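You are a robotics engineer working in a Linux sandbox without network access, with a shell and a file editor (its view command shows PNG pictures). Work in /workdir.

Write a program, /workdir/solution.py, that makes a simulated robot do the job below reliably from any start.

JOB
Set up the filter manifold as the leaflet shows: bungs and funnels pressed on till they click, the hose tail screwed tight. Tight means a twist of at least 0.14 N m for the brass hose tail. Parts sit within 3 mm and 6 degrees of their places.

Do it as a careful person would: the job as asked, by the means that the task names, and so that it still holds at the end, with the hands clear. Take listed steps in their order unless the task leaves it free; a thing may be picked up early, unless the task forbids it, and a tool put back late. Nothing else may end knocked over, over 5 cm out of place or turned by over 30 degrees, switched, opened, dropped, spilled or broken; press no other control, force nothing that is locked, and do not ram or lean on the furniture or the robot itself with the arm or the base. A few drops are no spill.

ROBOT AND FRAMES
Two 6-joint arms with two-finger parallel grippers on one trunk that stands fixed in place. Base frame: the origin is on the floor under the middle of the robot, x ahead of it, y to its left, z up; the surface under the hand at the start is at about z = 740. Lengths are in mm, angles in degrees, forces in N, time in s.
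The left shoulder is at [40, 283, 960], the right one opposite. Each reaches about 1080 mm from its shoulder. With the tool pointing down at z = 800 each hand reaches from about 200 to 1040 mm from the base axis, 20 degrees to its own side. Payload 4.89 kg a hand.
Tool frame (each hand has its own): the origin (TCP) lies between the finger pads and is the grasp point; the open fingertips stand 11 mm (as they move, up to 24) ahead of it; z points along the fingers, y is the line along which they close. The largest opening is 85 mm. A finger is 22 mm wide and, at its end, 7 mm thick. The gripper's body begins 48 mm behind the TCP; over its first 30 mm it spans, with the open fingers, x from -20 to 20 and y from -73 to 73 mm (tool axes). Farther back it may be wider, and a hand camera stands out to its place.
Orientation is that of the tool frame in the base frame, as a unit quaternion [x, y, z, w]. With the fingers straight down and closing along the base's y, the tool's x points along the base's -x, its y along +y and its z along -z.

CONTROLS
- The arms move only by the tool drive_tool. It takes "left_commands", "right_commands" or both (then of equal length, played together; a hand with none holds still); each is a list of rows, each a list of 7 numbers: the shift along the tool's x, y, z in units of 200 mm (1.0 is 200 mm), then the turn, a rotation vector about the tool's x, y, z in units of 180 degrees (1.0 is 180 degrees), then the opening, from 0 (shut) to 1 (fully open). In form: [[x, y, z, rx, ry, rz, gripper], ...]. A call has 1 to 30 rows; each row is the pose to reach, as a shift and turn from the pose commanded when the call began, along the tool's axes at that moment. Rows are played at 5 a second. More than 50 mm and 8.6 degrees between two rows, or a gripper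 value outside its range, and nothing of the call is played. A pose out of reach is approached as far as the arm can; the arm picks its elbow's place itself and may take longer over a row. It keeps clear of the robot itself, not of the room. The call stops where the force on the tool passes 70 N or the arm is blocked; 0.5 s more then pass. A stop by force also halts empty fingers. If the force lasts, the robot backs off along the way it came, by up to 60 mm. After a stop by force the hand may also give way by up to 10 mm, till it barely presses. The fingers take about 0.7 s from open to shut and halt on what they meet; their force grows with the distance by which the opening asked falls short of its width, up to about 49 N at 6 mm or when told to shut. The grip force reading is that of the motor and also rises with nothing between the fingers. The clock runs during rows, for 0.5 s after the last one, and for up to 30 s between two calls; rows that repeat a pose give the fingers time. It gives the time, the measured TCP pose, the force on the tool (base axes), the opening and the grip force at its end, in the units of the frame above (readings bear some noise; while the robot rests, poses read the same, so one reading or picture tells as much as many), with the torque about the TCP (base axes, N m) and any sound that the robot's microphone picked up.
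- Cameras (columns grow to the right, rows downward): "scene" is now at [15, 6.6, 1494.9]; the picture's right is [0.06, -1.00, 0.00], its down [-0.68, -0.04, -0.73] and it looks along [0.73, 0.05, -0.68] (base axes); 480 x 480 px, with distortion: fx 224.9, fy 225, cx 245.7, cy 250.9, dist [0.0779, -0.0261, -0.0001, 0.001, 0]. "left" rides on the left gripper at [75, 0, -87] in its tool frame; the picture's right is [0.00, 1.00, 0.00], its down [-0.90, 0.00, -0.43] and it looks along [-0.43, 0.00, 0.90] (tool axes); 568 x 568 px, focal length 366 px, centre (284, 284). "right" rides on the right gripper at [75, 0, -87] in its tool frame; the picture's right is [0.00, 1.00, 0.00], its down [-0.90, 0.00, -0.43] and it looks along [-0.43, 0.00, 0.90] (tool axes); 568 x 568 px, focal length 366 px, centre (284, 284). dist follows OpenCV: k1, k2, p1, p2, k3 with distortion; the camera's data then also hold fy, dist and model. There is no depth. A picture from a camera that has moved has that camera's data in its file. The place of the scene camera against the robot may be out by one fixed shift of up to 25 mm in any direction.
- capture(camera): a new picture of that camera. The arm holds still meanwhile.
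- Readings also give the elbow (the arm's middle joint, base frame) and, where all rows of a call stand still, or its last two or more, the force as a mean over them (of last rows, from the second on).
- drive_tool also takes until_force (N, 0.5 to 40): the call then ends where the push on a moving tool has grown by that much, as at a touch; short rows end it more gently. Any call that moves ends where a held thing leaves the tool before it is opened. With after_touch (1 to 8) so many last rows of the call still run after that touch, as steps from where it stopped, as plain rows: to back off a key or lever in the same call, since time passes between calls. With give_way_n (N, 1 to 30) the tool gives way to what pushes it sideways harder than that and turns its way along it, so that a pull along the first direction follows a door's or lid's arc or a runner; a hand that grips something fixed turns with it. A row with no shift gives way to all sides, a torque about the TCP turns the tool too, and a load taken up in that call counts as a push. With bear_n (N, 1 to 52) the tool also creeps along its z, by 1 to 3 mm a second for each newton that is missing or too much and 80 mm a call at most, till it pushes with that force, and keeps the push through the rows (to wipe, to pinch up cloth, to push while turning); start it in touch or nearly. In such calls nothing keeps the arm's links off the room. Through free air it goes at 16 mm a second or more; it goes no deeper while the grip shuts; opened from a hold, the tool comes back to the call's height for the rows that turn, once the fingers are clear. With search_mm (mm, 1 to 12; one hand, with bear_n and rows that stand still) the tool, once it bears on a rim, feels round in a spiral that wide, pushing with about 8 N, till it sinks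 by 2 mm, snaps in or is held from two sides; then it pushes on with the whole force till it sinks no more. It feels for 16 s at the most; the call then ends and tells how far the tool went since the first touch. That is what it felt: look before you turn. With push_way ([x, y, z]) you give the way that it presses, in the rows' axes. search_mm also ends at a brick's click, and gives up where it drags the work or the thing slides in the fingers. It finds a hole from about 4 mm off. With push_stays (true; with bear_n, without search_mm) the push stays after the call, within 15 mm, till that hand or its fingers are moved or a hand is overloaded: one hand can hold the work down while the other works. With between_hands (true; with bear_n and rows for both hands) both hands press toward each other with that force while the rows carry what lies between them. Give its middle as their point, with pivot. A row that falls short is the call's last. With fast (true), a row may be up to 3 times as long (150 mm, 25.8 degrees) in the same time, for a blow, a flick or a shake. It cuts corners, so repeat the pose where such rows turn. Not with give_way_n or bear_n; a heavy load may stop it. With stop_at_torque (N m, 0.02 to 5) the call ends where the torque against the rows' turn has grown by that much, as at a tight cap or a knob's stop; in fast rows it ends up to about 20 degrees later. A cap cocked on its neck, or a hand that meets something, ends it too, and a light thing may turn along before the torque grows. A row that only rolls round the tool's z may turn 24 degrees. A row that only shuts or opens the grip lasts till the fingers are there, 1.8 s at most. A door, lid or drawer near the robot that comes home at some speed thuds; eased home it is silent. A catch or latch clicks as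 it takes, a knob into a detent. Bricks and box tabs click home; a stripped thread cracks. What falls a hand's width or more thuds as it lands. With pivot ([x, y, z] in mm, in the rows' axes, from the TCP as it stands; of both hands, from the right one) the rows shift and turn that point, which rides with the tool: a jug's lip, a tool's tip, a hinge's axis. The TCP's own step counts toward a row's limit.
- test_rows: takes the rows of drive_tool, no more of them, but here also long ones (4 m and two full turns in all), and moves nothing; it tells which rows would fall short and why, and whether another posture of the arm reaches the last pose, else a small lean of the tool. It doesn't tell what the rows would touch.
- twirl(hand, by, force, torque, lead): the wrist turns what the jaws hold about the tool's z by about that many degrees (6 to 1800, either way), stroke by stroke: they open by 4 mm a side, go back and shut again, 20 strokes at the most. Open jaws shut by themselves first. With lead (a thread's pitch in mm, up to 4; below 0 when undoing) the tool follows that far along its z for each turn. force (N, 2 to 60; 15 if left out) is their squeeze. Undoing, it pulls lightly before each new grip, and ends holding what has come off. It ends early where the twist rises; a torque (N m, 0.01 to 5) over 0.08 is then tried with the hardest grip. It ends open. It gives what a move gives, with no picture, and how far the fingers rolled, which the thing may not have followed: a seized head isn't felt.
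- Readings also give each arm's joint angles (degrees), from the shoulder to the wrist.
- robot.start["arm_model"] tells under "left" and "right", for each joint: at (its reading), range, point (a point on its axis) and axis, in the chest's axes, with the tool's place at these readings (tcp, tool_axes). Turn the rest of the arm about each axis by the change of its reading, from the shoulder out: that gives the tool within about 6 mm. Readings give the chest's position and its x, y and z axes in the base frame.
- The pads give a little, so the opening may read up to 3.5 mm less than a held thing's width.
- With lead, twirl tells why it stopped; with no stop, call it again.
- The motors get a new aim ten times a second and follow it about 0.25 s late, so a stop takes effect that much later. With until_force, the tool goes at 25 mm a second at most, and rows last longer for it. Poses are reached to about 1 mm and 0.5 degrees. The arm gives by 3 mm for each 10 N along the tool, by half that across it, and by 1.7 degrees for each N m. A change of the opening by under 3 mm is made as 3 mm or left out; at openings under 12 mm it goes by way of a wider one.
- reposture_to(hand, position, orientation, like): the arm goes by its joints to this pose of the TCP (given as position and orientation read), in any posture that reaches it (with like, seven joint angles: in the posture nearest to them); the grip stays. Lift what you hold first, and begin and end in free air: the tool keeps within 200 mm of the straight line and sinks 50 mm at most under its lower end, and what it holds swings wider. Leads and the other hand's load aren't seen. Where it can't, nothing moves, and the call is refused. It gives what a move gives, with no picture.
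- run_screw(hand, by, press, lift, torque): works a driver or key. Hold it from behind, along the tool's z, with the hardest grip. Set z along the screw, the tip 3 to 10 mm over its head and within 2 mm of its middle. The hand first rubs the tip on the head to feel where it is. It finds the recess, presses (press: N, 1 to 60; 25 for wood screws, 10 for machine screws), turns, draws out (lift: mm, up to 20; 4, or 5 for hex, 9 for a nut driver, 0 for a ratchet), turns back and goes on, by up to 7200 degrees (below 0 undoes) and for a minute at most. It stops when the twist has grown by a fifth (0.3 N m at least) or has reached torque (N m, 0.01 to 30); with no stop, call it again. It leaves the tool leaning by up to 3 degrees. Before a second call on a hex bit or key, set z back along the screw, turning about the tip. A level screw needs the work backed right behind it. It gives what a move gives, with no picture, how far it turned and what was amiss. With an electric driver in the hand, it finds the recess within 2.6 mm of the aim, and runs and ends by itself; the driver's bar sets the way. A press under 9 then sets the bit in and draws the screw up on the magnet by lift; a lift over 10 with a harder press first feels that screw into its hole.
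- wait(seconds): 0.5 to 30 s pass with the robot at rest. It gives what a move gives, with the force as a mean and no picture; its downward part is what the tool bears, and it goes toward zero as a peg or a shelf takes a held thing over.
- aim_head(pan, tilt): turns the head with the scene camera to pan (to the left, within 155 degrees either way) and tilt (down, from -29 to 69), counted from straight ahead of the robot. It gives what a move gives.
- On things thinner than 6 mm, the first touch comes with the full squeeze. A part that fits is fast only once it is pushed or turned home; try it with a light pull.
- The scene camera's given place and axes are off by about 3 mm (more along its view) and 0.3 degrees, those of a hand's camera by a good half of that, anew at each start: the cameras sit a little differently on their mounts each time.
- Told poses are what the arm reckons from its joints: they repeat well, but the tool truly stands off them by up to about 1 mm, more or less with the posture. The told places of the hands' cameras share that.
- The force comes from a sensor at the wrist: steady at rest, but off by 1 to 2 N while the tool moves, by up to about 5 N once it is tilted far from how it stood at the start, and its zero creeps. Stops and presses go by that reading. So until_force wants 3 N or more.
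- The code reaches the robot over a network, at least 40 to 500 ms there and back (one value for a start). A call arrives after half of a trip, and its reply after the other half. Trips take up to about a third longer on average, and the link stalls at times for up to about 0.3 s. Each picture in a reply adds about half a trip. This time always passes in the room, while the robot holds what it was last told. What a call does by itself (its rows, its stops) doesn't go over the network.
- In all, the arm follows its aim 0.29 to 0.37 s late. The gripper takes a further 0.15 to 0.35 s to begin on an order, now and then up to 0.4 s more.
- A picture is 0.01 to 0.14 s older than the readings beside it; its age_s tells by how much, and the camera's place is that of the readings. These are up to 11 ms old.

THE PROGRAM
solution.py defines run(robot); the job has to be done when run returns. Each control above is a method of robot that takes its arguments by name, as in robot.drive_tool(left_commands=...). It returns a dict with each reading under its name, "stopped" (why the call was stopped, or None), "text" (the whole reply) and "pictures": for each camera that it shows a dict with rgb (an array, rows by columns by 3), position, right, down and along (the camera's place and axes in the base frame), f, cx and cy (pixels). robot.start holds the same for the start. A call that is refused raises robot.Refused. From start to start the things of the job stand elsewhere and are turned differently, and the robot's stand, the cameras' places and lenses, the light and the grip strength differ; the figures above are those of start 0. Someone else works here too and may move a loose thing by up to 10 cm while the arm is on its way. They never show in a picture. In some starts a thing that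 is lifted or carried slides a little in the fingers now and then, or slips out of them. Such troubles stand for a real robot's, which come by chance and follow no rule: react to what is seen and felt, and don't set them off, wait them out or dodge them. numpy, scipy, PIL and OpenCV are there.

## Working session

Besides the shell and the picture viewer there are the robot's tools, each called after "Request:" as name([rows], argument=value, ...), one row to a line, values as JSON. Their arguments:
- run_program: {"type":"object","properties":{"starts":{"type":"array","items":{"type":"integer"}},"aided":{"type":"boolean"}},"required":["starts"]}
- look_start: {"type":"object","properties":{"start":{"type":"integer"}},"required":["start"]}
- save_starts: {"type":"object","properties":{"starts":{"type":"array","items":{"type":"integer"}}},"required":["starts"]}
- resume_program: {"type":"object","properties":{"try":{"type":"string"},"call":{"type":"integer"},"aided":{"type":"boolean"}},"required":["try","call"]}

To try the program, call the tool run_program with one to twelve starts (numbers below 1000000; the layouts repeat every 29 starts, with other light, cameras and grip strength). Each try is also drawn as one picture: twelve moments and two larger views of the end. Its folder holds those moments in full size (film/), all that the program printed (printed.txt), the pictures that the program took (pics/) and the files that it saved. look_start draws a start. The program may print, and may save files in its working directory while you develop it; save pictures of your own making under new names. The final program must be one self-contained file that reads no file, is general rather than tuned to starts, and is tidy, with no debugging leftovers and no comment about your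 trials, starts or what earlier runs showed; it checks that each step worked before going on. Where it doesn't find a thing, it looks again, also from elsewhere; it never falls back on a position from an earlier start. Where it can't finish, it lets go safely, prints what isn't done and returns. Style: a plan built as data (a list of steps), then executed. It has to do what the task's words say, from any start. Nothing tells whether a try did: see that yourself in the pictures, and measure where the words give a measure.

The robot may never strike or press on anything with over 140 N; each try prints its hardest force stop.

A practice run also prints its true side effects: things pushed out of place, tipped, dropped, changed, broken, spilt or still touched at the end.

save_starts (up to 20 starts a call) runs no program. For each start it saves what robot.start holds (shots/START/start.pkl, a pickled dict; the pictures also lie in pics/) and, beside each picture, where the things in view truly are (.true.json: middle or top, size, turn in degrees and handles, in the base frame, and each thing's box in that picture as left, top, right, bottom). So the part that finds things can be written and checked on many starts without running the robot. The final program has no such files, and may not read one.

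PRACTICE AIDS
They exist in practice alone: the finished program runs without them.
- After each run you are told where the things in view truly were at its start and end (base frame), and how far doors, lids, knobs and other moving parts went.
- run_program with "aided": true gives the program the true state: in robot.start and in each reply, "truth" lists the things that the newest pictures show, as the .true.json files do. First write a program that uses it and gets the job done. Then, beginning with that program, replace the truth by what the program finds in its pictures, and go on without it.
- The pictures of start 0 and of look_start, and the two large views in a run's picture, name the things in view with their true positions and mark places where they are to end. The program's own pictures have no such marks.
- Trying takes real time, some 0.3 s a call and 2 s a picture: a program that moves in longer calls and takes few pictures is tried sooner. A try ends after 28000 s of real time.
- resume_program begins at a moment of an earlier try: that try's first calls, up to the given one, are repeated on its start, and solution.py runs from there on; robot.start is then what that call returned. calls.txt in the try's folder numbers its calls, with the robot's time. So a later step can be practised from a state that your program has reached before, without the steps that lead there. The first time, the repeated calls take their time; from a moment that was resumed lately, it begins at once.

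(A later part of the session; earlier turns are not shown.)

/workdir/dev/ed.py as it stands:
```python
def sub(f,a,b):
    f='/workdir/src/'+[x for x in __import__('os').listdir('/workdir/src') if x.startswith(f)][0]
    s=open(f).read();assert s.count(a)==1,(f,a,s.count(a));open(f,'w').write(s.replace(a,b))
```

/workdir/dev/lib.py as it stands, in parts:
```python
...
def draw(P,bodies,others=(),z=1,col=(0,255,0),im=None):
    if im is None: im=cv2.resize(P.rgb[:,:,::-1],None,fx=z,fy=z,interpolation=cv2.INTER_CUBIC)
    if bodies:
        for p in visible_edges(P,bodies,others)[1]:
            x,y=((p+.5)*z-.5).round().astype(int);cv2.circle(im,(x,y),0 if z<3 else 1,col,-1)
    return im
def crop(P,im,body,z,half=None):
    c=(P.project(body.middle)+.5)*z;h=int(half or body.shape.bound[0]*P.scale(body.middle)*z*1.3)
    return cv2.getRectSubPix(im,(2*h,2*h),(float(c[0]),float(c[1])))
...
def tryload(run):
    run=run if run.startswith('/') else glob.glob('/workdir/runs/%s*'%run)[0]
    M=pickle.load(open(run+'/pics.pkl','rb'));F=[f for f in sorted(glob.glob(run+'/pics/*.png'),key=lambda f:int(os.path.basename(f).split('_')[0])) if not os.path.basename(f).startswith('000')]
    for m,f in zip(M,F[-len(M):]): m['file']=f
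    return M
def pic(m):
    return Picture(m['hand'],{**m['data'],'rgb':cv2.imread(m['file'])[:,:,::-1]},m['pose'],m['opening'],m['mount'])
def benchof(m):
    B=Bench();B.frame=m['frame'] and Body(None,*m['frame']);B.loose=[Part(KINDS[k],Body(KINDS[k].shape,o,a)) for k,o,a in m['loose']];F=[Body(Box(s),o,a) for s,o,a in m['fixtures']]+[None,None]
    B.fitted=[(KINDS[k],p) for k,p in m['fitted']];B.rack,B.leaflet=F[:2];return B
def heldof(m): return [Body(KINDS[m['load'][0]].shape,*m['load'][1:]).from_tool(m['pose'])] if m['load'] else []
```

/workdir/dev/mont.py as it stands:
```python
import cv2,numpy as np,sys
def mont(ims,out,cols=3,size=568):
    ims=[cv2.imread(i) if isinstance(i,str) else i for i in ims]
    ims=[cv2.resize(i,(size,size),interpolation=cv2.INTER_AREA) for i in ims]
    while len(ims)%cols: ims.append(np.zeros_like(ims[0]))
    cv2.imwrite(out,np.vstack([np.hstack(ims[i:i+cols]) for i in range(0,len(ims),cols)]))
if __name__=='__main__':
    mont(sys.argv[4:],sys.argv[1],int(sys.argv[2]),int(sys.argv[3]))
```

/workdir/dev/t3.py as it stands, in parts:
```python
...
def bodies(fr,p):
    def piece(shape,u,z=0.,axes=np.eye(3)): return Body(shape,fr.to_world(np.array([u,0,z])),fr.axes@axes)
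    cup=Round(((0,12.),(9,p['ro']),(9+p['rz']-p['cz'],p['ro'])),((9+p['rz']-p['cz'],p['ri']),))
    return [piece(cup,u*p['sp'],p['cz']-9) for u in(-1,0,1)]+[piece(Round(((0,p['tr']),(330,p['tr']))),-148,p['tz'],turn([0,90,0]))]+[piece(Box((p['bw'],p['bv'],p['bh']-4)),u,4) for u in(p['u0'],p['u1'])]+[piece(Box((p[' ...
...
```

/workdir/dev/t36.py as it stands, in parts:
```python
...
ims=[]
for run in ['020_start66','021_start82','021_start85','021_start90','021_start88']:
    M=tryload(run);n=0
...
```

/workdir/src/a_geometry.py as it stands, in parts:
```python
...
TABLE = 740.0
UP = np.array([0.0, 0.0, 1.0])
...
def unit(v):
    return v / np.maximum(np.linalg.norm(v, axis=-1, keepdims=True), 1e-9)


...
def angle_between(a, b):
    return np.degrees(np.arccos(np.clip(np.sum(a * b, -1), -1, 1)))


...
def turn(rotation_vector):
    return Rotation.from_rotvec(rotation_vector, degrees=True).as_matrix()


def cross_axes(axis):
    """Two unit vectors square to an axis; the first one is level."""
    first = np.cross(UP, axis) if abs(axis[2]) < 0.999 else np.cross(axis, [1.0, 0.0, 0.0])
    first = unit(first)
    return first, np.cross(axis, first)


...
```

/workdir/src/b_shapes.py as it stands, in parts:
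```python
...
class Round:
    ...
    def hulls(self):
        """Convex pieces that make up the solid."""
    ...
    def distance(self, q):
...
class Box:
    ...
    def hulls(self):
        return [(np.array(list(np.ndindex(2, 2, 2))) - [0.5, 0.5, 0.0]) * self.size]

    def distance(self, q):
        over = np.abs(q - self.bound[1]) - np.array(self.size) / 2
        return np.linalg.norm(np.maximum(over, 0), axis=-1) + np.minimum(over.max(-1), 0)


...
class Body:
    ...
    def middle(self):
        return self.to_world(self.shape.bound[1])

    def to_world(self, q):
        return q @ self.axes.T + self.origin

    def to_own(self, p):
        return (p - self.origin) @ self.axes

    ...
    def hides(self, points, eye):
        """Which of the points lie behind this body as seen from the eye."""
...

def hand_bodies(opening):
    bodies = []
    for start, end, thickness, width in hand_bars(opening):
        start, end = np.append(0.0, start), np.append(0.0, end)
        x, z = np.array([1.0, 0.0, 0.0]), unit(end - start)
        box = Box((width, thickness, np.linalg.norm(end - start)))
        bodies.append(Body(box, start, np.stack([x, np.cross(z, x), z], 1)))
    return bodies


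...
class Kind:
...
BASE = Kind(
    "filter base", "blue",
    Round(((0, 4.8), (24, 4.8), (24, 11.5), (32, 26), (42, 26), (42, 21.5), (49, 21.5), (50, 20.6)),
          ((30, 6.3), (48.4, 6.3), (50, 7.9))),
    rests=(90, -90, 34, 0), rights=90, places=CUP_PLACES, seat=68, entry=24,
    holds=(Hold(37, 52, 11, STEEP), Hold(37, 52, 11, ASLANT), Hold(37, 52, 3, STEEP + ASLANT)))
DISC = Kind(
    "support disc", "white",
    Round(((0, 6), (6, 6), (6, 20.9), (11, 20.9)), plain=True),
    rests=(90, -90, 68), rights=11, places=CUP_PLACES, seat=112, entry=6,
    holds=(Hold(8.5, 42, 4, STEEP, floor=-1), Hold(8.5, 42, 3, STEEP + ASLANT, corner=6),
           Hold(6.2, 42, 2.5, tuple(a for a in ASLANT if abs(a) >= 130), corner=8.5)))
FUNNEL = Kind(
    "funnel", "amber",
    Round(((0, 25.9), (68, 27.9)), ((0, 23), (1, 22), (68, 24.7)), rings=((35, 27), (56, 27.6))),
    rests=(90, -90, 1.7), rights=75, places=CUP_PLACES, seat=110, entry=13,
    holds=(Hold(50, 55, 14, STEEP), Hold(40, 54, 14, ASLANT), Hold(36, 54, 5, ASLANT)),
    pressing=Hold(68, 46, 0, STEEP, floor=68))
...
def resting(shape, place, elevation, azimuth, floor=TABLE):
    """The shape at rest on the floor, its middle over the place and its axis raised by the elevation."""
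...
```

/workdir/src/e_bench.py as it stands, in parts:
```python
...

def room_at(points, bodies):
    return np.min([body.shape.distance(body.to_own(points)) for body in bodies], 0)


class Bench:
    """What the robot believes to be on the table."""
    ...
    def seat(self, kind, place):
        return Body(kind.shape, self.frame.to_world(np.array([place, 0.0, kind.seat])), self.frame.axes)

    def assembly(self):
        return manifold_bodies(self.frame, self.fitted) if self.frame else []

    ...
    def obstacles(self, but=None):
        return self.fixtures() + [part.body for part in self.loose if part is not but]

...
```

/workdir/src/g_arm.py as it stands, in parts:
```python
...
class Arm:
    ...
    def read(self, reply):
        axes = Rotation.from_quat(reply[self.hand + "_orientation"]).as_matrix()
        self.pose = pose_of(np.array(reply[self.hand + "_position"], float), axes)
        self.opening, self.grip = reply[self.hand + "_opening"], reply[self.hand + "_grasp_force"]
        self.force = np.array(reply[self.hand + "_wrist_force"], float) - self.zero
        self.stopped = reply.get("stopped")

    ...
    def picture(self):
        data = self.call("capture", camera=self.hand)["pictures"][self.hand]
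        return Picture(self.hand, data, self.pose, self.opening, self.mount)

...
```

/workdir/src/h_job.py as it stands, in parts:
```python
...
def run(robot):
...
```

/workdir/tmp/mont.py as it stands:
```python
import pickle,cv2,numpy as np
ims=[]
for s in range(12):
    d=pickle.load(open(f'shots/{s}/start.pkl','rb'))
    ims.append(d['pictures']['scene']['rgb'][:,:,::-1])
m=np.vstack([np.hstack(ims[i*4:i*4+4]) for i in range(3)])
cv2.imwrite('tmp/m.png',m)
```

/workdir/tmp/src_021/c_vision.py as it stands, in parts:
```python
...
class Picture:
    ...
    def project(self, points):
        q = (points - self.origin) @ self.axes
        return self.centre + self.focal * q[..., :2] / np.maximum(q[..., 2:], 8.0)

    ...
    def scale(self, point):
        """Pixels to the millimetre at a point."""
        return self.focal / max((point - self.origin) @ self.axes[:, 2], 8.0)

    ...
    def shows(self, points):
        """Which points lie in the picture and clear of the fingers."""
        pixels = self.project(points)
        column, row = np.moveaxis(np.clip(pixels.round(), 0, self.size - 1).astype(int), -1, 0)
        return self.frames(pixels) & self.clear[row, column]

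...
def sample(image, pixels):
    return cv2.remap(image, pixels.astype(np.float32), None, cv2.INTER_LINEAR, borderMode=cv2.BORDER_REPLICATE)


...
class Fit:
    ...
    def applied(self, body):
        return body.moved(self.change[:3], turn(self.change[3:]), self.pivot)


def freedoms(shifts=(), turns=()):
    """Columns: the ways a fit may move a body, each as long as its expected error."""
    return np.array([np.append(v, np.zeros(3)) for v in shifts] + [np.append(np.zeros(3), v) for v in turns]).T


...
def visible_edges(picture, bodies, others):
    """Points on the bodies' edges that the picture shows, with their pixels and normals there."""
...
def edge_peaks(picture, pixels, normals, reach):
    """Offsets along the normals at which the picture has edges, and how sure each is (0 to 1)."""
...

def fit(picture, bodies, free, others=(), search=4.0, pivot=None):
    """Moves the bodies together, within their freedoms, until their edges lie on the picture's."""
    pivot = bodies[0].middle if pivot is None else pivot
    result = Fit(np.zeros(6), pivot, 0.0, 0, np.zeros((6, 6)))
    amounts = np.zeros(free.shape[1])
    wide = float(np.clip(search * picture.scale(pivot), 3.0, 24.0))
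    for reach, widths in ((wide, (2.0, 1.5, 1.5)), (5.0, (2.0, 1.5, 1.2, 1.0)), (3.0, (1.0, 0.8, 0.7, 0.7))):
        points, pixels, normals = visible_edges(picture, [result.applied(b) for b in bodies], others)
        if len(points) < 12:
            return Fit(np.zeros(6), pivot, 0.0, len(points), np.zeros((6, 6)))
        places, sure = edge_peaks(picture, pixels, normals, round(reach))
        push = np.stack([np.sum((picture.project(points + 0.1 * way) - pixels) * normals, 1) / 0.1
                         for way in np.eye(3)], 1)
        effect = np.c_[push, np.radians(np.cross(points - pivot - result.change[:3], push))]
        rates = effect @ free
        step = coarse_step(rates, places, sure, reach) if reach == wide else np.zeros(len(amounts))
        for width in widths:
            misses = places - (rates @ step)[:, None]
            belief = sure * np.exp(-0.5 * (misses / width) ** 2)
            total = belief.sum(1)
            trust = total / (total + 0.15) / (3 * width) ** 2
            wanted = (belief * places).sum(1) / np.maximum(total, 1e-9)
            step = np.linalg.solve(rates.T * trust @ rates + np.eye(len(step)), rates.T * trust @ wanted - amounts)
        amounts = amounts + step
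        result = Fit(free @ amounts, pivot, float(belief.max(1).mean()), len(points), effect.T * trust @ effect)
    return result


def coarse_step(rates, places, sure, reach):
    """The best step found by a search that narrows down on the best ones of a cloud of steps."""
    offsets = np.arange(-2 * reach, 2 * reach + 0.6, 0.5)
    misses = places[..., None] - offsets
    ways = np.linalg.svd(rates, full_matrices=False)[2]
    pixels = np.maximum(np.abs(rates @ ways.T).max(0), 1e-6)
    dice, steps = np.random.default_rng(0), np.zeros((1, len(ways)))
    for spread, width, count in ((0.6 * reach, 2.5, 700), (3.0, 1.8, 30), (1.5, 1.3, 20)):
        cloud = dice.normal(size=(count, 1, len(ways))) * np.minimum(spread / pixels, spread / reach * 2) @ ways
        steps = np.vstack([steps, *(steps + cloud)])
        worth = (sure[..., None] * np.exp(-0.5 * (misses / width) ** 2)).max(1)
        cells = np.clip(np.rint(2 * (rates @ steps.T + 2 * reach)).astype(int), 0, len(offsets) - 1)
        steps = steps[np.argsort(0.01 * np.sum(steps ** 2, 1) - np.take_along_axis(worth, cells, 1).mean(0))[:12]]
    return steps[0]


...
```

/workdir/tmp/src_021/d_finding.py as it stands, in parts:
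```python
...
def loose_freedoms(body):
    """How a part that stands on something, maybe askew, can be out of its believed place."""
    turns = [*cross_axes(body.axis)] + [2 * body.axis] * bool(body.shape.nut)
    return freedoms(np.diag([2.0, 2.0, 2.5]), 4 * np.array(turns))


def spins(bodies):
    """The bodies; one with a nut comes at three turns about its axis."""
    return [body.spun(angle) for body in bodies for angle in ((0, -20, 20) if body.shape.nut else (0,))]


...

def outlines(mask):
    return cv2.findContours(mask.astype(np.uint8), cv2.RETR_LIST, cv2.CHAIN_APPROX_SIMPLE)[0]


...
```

View /workdir/tmp/m.png

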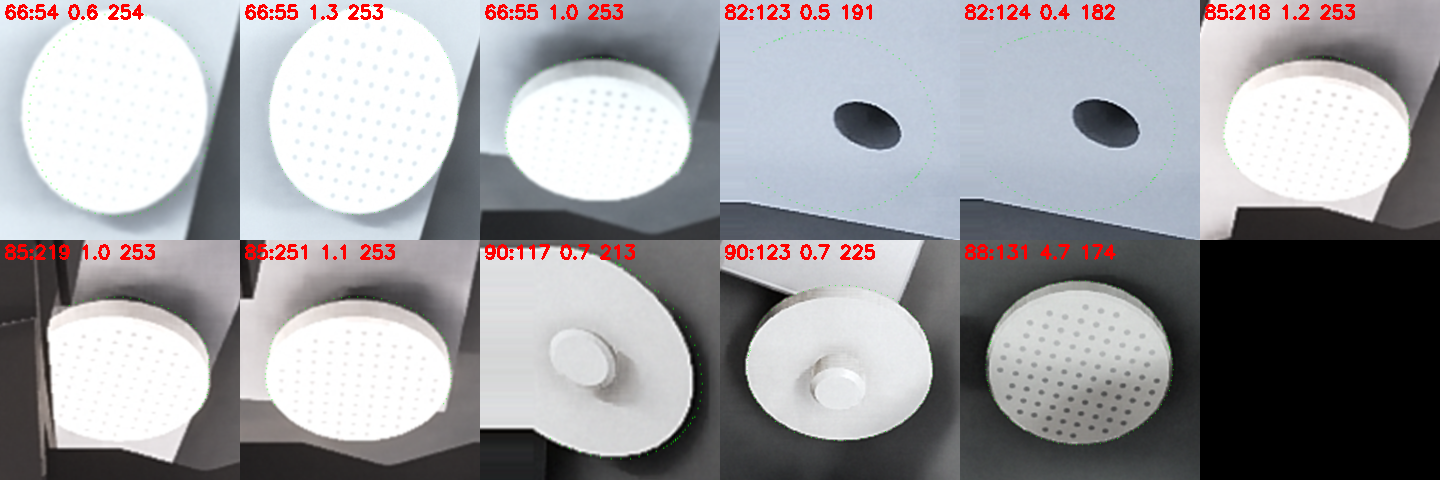

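```bash
cd /workdir && awk '/DROP support disc/,/===== funnel -105/' runs/021_start90/log.txt | grep "pick \|confirm\|load\|seated\|lowered\|note\|=====\|set_opening<pick" | cut -c1-190 | tail -22; cd dev; python3 - <<'E'
from lib import *
M=tryload('021_start82')
for m in M[121:126]: print(m['n'],m['who'],[np.round(o).tolist() for k,o,a in m['loose'] if k==3],[np.round(t['centre']).tolist() for t in m['truth'] if 'disc' in t['name']])
E
```

```text
 336  731.0       load sup 0.83 n 0 ch [-0.1  0.4 -0.6  0.   0.   0.2] True ERR [ 1.9 -1.2  0.1] tilt 0.2 true 0
 338  735.2       lowered: off [ 0.9 -0.8  1.6 -0.3 -0.   0.3]
 341  739.0       seated True sup 0.96 n 0 ch [-0.6  0.3  0.2  0.   0.   0.4] support disc True ERR [ 0.7 -0.2 -0.5] tilt 0.0 true 0
 341  739.0 ===== support disc 0.0
 341  739.0 --- pick support disc [836.8 564.1 776.5] [0. 0. 1.] left 8.5 [836.8 564.1 797.4  20.    0.    0. ] [850.5 239.8 878.4  -0.1   0.   -0. ] True
 343  742.3       confirm support disc [836.3 564.3 776.5] True sup 0.83 n 0 ch [-0.  -0.  -0.2  0.   0.   0. ] ERR [0.3 0.3 0.5] tilt 0.0 true 0
 345  747.1       confirm support disc [837.2 564.1 776.5] True sup 0.89 n 0 ch [ 0.9 -0.1 -0.3  0.   0.   0. ] ERR [1.2 0.1 0.5] tilt 0.0 true 0
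 347  751.0    l set_opening<pick<carry 3  [837.  564.6 796.9  20.    0.1   0. ] F [-0.3, -0.6, 1.0] o 41.3 g 48.9  
 348  751.0       note sup 0.72 n 89 ch [ 0.1 -0.6 -0.4 -0.1  0.3  0. ] at [ 0.1 -0.6 17.8] ERR [ 1.2  0.  -0.9] tilt 0.3 true 0
 351  757.5       load sup 0.76 n 0 ch [ 0.5  0.7 -1.2  0.   0.   0.4] True ERR [ 1.2 -0.3 -0.2] tilt 0.6 true 0
 353  761.7       lowered: off [ 0.  -0.1  1.  -0.1  0.2  0.1]
 356  765.3       seated True sup 0.96 n 0 ch [-0.  -0.1  0.3  0.   0.   0.1] support disc True ERR [ 0.7  0.1 -0.5] tilt 0.0 true 0
 356  765.3 ===== support disc 105.0
 356  765.3 --- pick support disc [798.7 414.  747.4] [-0.1  0.4  0.9] left 8.5 [797.7 420.3 767.3 111.7   2.7 -16.9] [848.8 135.4 878.4 -10.2   4.9  -0.9] True
 358  771.8       confirm support disc [798.7 415.3 747.4] True sup 0.78 n 0 ch [-0.  -0.  -0.   0.   0.   0.9] ERR [ 0.7 -0.7 -5.6] tilt 22.0 true 158
 360  776.3       confirm support disc [798.7 415.4 747.4] True sup 0.74 n 0 ch [ 0.   0.1 -0.2  0.   0.   1.4] ERR [ 0.7 -0.6 -5.6] tilt 22.0 true 158
 361  779.1    l set_opening<pick<carry 3  [798.1 421.7 767.2 111.4   0.4 -17.1] F [0.0, -0.6, 0.0] o 41.0 g 48.8  
 362  779.1       note sup 0.72 n 84 ch [ 1.4  0.5 -0.3 -0.4 -0.1  0. ] at [ 0.1 -1.5 18. ] ERR [ 0.7 -0.3 -5.9] tilt 22.4 true 158
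 366  788.2       load sup 0.89 n 0 ch [ 0.9  1.5 -0.9  0.   0.   0.2] True ERR [ 1.8  0.3 -5.9] tilt 1.3 true 179
 368  792.5       lowered: off [-0.2  0.2  0.3 -0.2  0.2  0. ]
 371  796.1       seated True sup 0.94 n 0 ch [-0.6  0.4  0.8  0.   0.   0.6] support disc True ERR [ 1.7 -0.6 -6.5] tilt 0.0 true 180
 371  796.1 ===== funnel -105.0
343 check [[980.0, 297.0, 742.0], [970.0, 390.0, 771.0]] [[879.0, 167.0, 858.0], [876.0, 61.0, 858.0], [971.0, 389.0, 776.0]]
345 approach<carry [[980.0, 297.0, 742.0], [970.0, 390.0, 771.0]] [[879.0, 167.0, 858.0], [876.0, 61.0, 858.0], [971.0, 389.0, 776.0]]
347 pick<carry [[980.0, 297.0, 742.0], [970.0, 390.0, 771.0]] [[879.0, 167.0, 858.0], [876.0, 61.0, 858.0], [971.0, 389.0, 776.0]]
350 pick<carry [[980.0, 297.0, 742.0]] [[879.0, 167.0, 858.0], [876.0, 61.0, 858.0], [971.0, 390.0, 777.0]]
353 insert<carry [[980.0, 297.0, 742.0]] [[879.0, 167.0, 858.0], [876.0, 61.0, 858.0], [871.0, -43.0, 885.0]]
```

```bash
cd /workdir/dev && cat > t37.py <<'E'
from lib import *
import multiprocessing as mp
def lattice(P,b,others=()):
    way=unit(P.origin-b.middle);h=11 if way@b.axis>0 else 6
    g=np.mgrid[-24:24:.5,-24:24:.5];r=np.hypot(*g);pts=b.to_world(np.stack([g[0],g[1],0*r+h],-1))
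    grey=sample(P.smooth,P.project(pts)).min(2);hp=grey-cv2.GaussianBlur(grey,(0,0),3)
    ok=(r<16)&P.shows(pts)
    F=np.abs(np.fft.fft2(np.clip(hp,-12,12)*ok,(192,192)));f=np.hypot(*np.meshgrid(*[np.fft.fftfreq(192,.5)]*2))
    ring=F[(f>.21)&(f<.32)]
    return ok.sum()/(r<16).sum(),abs(way@b.axis),ring.max()/(np.median(ring)+1e-6),2*ring.max()/max(ok.sum(),1),f[(f>.21)&(f<.32)][ring.argmax()],grey[ok].mean() if ok.any() else 0
def one(run):
    M=tryload(run);out=[]
    for i,m in enumerate(M):
        T=[t for t in m['truth'] if 'disc' in t['name']]
        if not T or m['who'].startswith('insert') and not m['hold']==8.5: continue
        B=benchof(m);P=None
        if any(k is FUNNEL for k,_ in B.fitted): D=[]
        else: D=[p.body for p in B.loose if p.kind is DISC]+[B.seat(k,p) for k,p in B.fitted if k is DISC]
        for b in D:
            t=min(T,key=lambda t:np.linalg.norm(t['centre']-b.middle))
            if np.linalg.norm(t['centre']-b.middle)>8: continue
            P=P or pic(m)
            if P.scale(b.middle)>1 and P.shows(b.middle[None])[0] and not any(o.hides(b.middle[None]+8*UP,P.origin)[0] for o in heldof(m)+B.assembly()):
                out.append((int(run[-2:]),i,t['tilt'],P.scale(b.middle),*lattice(P,b)))
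    return out
if __name__=='__main__':
    with mp.Pool(2) as Q: R=np.array(sum(Q.map(one,sorted(glob.glob('/workdir/runs/02[01]*'))),[]))
    np.save('/workdir/tmp/lat.npy',R)
    top=R[(R[:,2]<60)&(R[:,4]>.7)];print(len(top),'freq',np.percentile(top[:,8],[5,50,95]))
    for lo,hi in((1,1.3),(1.3,1.6),(1.6,2),(2,9)):
        for a,b in((0,.5),(.5,.7),(.7,1)):
            s=top[(top[:,3]>lo)&(top[:,3]<=hi)&(top[:,5]>a)&(top[:,5]<=b)]
            if len(s): print(lo,a,len(s),'ratio',np.percentile(s[:,6],[0,2,10,50]),'amp',np.percentile(s[:,7],[0,2,10,50]))
    print(R[R[:,2]>120])
E
time python3 t37.py
```

```text
873 freq [0.27 0.29 0.29]
1 0 15 ratio [12.56 12.69 13.98 19.36] amp [0.11 0.11 0.2  0.46]
1 0.5 4 ratio [17.15 17.71 19.96 27.72] amp [1.38 1.44 1.71 3.11]
1 0.7 323 ratio [ 2.95  3.39  5.06 25.59] amp [0.04 0.05 0.1  2.35]
1.3 0 9 ratio [12.44 12.61 13.31 21.38] amp [0.41 0.42 0.46 0.64]
1.3 0.5 15 ratio [18.74 20.28 24.44 31.31] amp [0.74 1.21 2.47 3.83]
1.3 0.7 92 ratio [ 2.79  2.98  4.45 29.56] amp [0.05 0.05 0.09 3.31]
1.6 0.5 5 ratio [18.72 18.75 18.85 28.09] amp [3.14 3.19 3.39 3.89]
1.6 0.7 186 ratio [ 2.82  9.9  24.68 29.44] amp [0.05 0.18 2.24 4.4 ]
2 0.5 23 ratio [22.77 23.14 25.15 27.66] amp [2.25 2.26 2.7  5.01]
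2 0.7 201 ratio [14.97 21.83 25.5  29.77] amp [0.74 2.19 3.94 4.56]
[[ 85.   280.   180.     1.     1.     0.91   3.38   0.81   0.24 237.81]
 [ 85.   284.   180.     1.01   1.     0.98   8.74   1.39   0.22 159.33]
 [ 85.   287.   180.     1.06   1.     0.92   3.6    0.76   0.21 232.14]
 [ 85.   289.   180.     1.17   1.     0.88   4.53   1.04   0.21 213.13]
 [ 85.   290.   180.     1.28   1.     0.82   3.63   0.75   0.25 203.07]
 [ 85.   309.   180.     1.     1.     0.91   3.96   0.79   0.24 230.31]
 [ 85.   313.   180.     1.01   1.     0.98   7.69   1.47   0.23 161.81]
 [ 85.   316.   180.     1.06   1.     0.92   3.76   0.77   0.21 224.38]
 [ 85.   318.   180.     1.17   1.     0.88   5.21   1.26   0.21 195.48]
 [ 85.   319.   180.     1.29   1.     0.81   2.98   0.7    0.21 187.14]
 [ 85.   342.   180.     1.01   1.     0.98   7.58   1.22   0.21 148.09]
 [ 85.   345.   180.     1.06   1.     0.92   4.14   0.9    0.21 244.48]
 [ 85.   347.   180.     1.17   1.     0.88   4.69   1.21   0.21 211.44]
 [ 85.   348.   180.     1.27   1.     0.82   3.56   0.8    0.21 202.1 ]
 [ 85.   371.   180.     1.01   1.     0.98   8.37   1.44   0.23 159.18]
 [ 85.   374.   180.     1.06   1.     0.92   3.81   0.79   0.21 228.58]
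 [ 85.   376.   180.     1.17   1.     0.88   4.04   1.25   0.21 207.56]
 [ 85.   377.   180.     1.29   1.     0.81   2.83   0.73   0.21 200.03]
 [ 85.   400.   180.     1.     1.     0.98   8.47   1.26   0.21 155.18]
 [ 85.   403.   180.     1.06   1.     0.92   3.71   0.78   0.21 217.64]
 [ 85.   405.   180.     1.17   1.     0.88   6.11   1.47   0.22 213.  ]
 [ 85.   406.   180.     1.28   1.     0.82   3.15   0.64   0.21 188.62]
 [ 85.   429.   180.     1.01   1.     0.98   5.49   1.29   0.24 165.99]
 [ 85.   432.   180.     1.06   1.     0.92   3.71   0.88   0.21 231.24]
 [ 85.   434.   180.     1.16   1.     0.88   5.16   1.31   0.22 199.96]
 [ 85.   435.   180.     1.28   1.     0.82   2.98   0.7    0.25 186.37]
 [ 85.   458.   180.     1.     1.     0.98   8.68   1.45   0.22 152.43]
 [ 85.   461.   180.     1.06   1.     0.92   3.84   0.77   0.21 236.87]
 [ 85.   463.   180.     1.16   1.     0.89   6.16   1.3    0.21 207.12]
 [ 85.   464.   180.     1.28   1.     0.82   3.14   0.59   0.25 191.73]
 [ 85.   487.   180.     1.01   1.     0.98   6.46   1.18   0.25 150.59]
 [ 85.   490.   180.     1.06   1.     0.92   3.75   0.86   0.21 244.17]
 [ 85.   492.   180.     1.17   1.     0.88   6.13   1.44   0.21 186.28]
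 [ 85.   493.   180.     1.28   1.     0.82   3.5    0.64   0.21 176.77]
 [ 85.   516.   180.     1.01   1.     0.98   6.86   1.23   0.22 167.85]
 [ 85.   519.   180.     1.06   1.     0.92   3.59   0.7    0.21 214.84]
 [ 85.   522.   180.     1.29   1.     0.81   3.35   0.76   0.21 194.63]
 [ 85.   545.   180.     1.01   1.     0.98   7.47   1.43   0.22 158.53]
 [ 85.   548.   180.     1.06   1.     0.92   4.3    0.9    0.21 249.12]
 [ 85.   551.   180.     1.28   1.     0.82   3.01   0.6    0.21 189.8 ]
 [ 85.   574.   180.     1.01   1.     0.98   8.73   1.55   0.21 163.2 ]
 [ 85.   577.   180.     1.06   1.     0.92   3.49   0.78   0.21 236.81]
 [ 85.   580.   180.     1.29   1.     0.82   3.58   0.82   0.21 200.26]
 [ 85.   603.   180.     1.01   1.     0.98   7.2    1.37   0.22 162.9 ]
 [ 85.   606.   180.     1.06   1.     0.92   3.86   0.85   0.21 228.17]
 [ 85.   609.   180.     1.29   1.     0.82   2.92   0.69   0.21 211.54]
 [ 85.   632.   180.     1.     1.     0.98   6.72   1.33   0.24 159.85]
 [ 85.   635.   180.     1.06   1.     0.92   3.92   0.76   0.21 207.66]
 [ 85.   638.   180.     1.28   1.     0.82   3.65   0.74   0.21 195.74]
 [ 85.   661.   180.     1.01   1.     0.98  10.24   1.64   0.22 149.02]
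 [ 85.   664.   180.     1.06   1.     0.92   4.62   0.88   0.21 242.71]
 [ 85.   667.   180.     1.28   1.     0.82   3.11   0.69   0.21 190.19]
 [ 85.   690.   180.     1.01   1.     0.98   7.43   1.37   0.21 150.55]
 [ 85.   693.   180.     1.06   1.     0.92   3.69   0.78   0.21 231.74]
 [ 85.   696.   180.     1.27   1.     0.82   3.66   0.74   0.21 196.22]
 [ 85.   719.   180.     1.01   1.     0.98   5.69   1.2    0.22 160.53]
 [ 85.   722.   180.     1.06   1.     0.92   3.99   0.81   0.21 218.4 ]
 [ 85.   725.   180.     1.29   1.     0.82   3.04   0.69   0.21 187.66]
 [ 85.   748.   180.     1.01   1.     0.98   6.54   1.33   0.22 166.48]
 [ 85.   751.   180.     1.06   1.     0.92   3.85   0.78   0.21 232.35]
 [ 85.   754.   180.     1.29   1.     0.82   2.91   0.67   0.21 183.65]
 [ 85.   777.   180.     1.01   1.     0.98   6.98   1.32   0.22 157.39]
 [ 85.   783.   180.     1.02   1.     0.94   3.85   0.79   0.21 223.34]
 [ 85.   785.   180.     1.17   1.     0.88   5.41   1.41   0.21 195.  ]
 [ 85.   786.   180.     1.29   1.     0.82   3.41   0.71   0.21 192.82]
 [ 85.   809.   180.     1.01   1.     0.98   6.68   1.36   0.24 181.48]
 [ 85.   822.   180.     1.02   1.     0.94   3.59   0.83   0.22 236.41]
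 [ 85.   824.   180.     1.17   1.     0.89   6.33   1.53   0.21 215.32]
 [ 85.   825.   180.     1.28   1.     0.82   3.12   0.64   0.21 183.84]
 [ 85.   848.   180.     1.01   1.     0.98   9.12   1.46   0.23 146.97]
 [ 90.   115.   158.     1.58   1.     0.79   2.69   0.51   0.23 203.19]
 [ 90.   116.   158.     1.34   1.     0.82   3.2    0.61   0.22 210.11]
 [ 90.   117.   158.     2.01   0.89   0.99   2.6    0.71   0.24 206.62]
 [ 90.   120.   158.     1.57   0.43   0.55   3.66   0.7    0.22 234.11]
 [ 90.   121.   158.     1.35   1.     0.61   5.17   0.74   0.21 218.16]
 [ 90.   122.   158.     1.89   1.     0.88   2.18   0.54   0.23 218.18]
 [ 90.   123.   158.     2.8    1.     0.76   3.55   0.86   0.21 221.22]
 [ 90.   126.   180.     1.88   1.     0.88   2.58   0.64   0.22 242.56]]
real	0m31.979s
user	0m45.265s
sys	0m6.095s
```

```bash
cd /workdir/dev && python3 - <<'E'
from ed import sub
import re
# ---- joint fits
s=open('/workdir/src/c_vision.py').read()
a=s.index('def fit(picture');b=s.index('def coarse_step')
s=s[:a]+'''def edge_evidence(picture, bodies, others, pivot, reach):
    """For each visible edge point: the edges near it, how sure they are, and how a change of place moves it."""
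    points, pixels, normals = visible_edges(picture, bodies, others)
    if len(points) < 12:
        return None
    push = np.stack([np.sum((picture.project(points + 0.1 * way) - pixels) * normals, 1) / 0.1 for way in np.eye(3)], 1)
    return *edge_peaks(picture, pixels, normals, round(reach)), np.c_[push, np.radians(np.cross(points - pivot, push))]


def fit(pictures, bodies, free, others=(), search=4.0, pivot=None):
    """Moves the bodies together, within their freedoms, until their edges lie on those in the pictures."""
    pivot = bodies[0].middle if pivot is None else pivot
    result = unseen = Fit(np.zeros(6), pivot, 0.0, 0, np.zeros((6, 6)))
    amounts = np.zeros(free.shape[1])
    wide = float(np.clip(search * pictures[0].scale(pivot), 3.0, 24.0))
    for reach, widths in ((wide, (2.0, 1.5, 1.5)), (5.0, (2.0, 1.5, 1.2, 1.0)), (3.0, (1.0, 0.8, 0.7, 0.7))):
        moved = [result.applied(body) for body in bodies]
        evidence = [edge_evidence(picture, moved, others, pivot + result.change[:3], reach) for picture in pictures]
        if not any(evidence):
            return unseen
        places, sure, effect = map(np.vstack, zip(*filter(None, evidence)))
        rates = effect @ free
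        step = coarse_step(rates, places, sure, reach) if reach == wide else np.zeros(len(amounts))
        for width in widths:
            misses = places - (rates @ step)[:, None]
            belief = sure * np.exp(-0.5 * (misses / width) ** 2)
            total = belief.sum(1)
            trust = total / (total + 0.15) / (3 * width) ** 2
            wanted = (belief * places).sum(1) / np.maximum(total, 1e-9)
            step = np.linalg.solve(rates.T * trust @ rates + np.eye(len(step)), rates.T * trust @ wanted - amounts)
        amounts = amounts + step
        result = Fit(free @ amounts, pivot, float(belief.max(1).mean()), len(places), effect.T * trust @ effect)
    return result


'''+s[b:]
open('/workdir/src/c_vision.py','w').write(s)
for f in ('c_vision','d_finding','e_bench','g_arm'):
    p='/workdir/src/%s.py'%f;s=open(p).read();s=re.sub(r'(?<![_a-z])fit\(picture,','fit([picture],',s);open(p,'w').write(s)
sub('d','''def spins(bodies):''','''def turned_over(picture, body, others):
    """Whether the picture shows a disc the other way up than this body, to judge by the dots on its top."""
    facing = unit(picture.origin - body.middle) @ body.axis
    across = np.moveaxis(np.mgrid[-24:24:0.75, -24:24:0.75], 0, -1)
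    points = body.to_world(np.append(across, np.full((64, 64, 1), DISC_PLATE + 2.5 * np.sign(facing)), -1))
    face = np.linalg.norm(across, axis=-1) < 16
    shown = face & picture.shows(points)
    for other in others:
        shown[shown] = ~other.hides(points[shown], picture.origin)
    if picture.scale(body.middle) < 1.5 or abs(facing) < 0.5 or shown.sum() < 0.6 * face.sum():
        return False
    grey = sample(picture.smooth, picture.project(points)).min(2)
    spectrum = np.abs(np.fft.fft2(np.clip(grey - cv2.GaussianBlur(grey, (0, 0), 2), -12, 12) * shown, (128, 128)))
    lattice = spectrum[np.abs(np.hypot(*np.meshgrid(*[np.fft.fftfreq(128, 0.75)] * 2)) * DISC_DOTS - 1) < 0.15]
    dots = lattice.max() / (np.median(lattice) + 1e-6)
    return dots > 11 if facing < 0 else dots < 6.5 and np.median(grey[shown]) < 249


def right_way_up(picture, kind, body, others):
    """The body; a disc, whose outline is the same either way up, is turned to match the face that shows."""
    if kind is DISC and turned_over(picture, body, others):
        return body.moved(0.0, turn(180 * body.axes[:, 0]), body.to_world(DISC_PLATE * UP))
    return body


def spins(bodies):''')
sub('b','''FUNNEL = Kind(''','''DISC_PLATE, DISC_DOTS = 8.5, 3.5
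FUNNEL = Kind(''')
sub('d','''def outlines(mask):''','''def sunk(body, others):
    """How deep a body would stick in the table or in other bodies."""
    points = body.to_world(np.vstack(body.shape.hulls()))
    return max(TABLE - points[:, 2].min(), -room_at(points, others).min(), 0.0)


def find_pose(pictures, first, others):
    """How a part lies near a first guess, whatever it leans on, and how well (0 to 1) the pictures bear that out."""
    def rated(body, free, search):
        found = fit(pictures, [body], free, others, search)
        body = found.applied(body)
        return found.support - 3 / np.sqrt(found.count + 1) - max(sunk(body, others) - 2, 0) / 30, body

    guesses = [first] + [resting(first.shape, first.middle, elevation, azimuth, TABLE + floor)
                         for floor in (0, 13, 26) for elevation in range(-90, 91, 30)
                         for azimuth in range(0, 360, {90: 360, 60: 60}.get(abs(elevation), 30))]
    rough = [rated(body, freedoms(6 * np.eye(3), 9 * np.array(cross_axes(body.axis))), 12.0) for body in guesses]
    likely = spins([body for _, body in sorted(rough, key=lambda pair: -pair[0])[:8]])
    return max((rated(body, loose_freedoms(body), 5.0) for body in likely), key=lambda pair: pair[0])


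def outlines(mask):''')
sub('e','''def room_at(points, bodies):
    return np.min([body.shape.distance(body.to_own(points)) for body in bodies], 0)


''','')
sub('b','''def hand_bodies(opening):''','''def room_at(points, bodies):
    return np.min([body.shape.distance(body.to_own(points)) for body in bodies], 0)


def hand_bodies(opening):''')
E
cat > t38.py <<'E'
from lib import *
CASES=[('021_start85',[287,288,280],DISC,[757,229,747]),('021_start85',[290,289,287],DISC,[854,53,745]),('021_start86',[80,81,82],BASE,[849,457,758]),('021_start90',[115,116,121],DISC,[798,414,747]),('020_start66',[58,59],DISC,None)]
ims=[]
for run,I,kind,c in CASES:
    M=tryload(run);Ps=[pic(M[i]) for i in I];B=benchof(M[I[0]])
    T=[t for i in I for t in M[i]['truth'] if kind.name.split()[-1] in t['name']]
    if c is None: t=min(T,key=lambda t:t['centre'][2]);c=np.array(t['centre'])+[6,-5,0]
    t=min(T,key=lambda t:np.linalg.norm(np.subtract(t['centre'],c)))
    O=[o for o in B.obstacles() if not(o.shape is kind.shape and np.linalg.norm(o.middle-c)<25)]
    t0=time.time();s,b=find_pose(Ps,resting(kind.shape,c,90,0),O)
    for P in Ps: b=right_way_up(P,kind,b,O)
    print(run,'%.2f'%s,b.middle,b.middle-t['centre'],'tilt %.0f'%angle_between(b.axis,UP),t['tilt'],'sunk %.1f'%sunk(b,O),'%.0fs'%(time.time()-t0))
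    for P in Ps[:2]: ims.append(cv2.resize(crop(P,draw(P,[b],O,z=4),b,4),(240,240)))
mont(ims,'/workdir/tmp/m.png',6,240)
E
python3 t38.py
```

```text
021_start85 0.50 [757.51 232.31 756.59] [0.51 0.31 1.59] tilt 48 46 sunk 1.3 7s
021_start85 0.42 [854.72  53.67 745.81] [ 0.72 -1.33  0.81] tilt 179 180 sunk 0.0 7s
021_start86 0.46 [837.12 459.5  784.1 ] [ 0.12 -0.5   0.1 ] tilt 55 55 sunk 0.0 14s
021_start90 0.61 [798.62 416.85 754.51] [0.62 0.85 1.51] tilt 157 158 sunk 0.0 7s
020_start66 0.23 [760.47 258.46 765.05] [ 5.47 -2.54  5.05] tilt 82 76 sunk 2.6 5s
```

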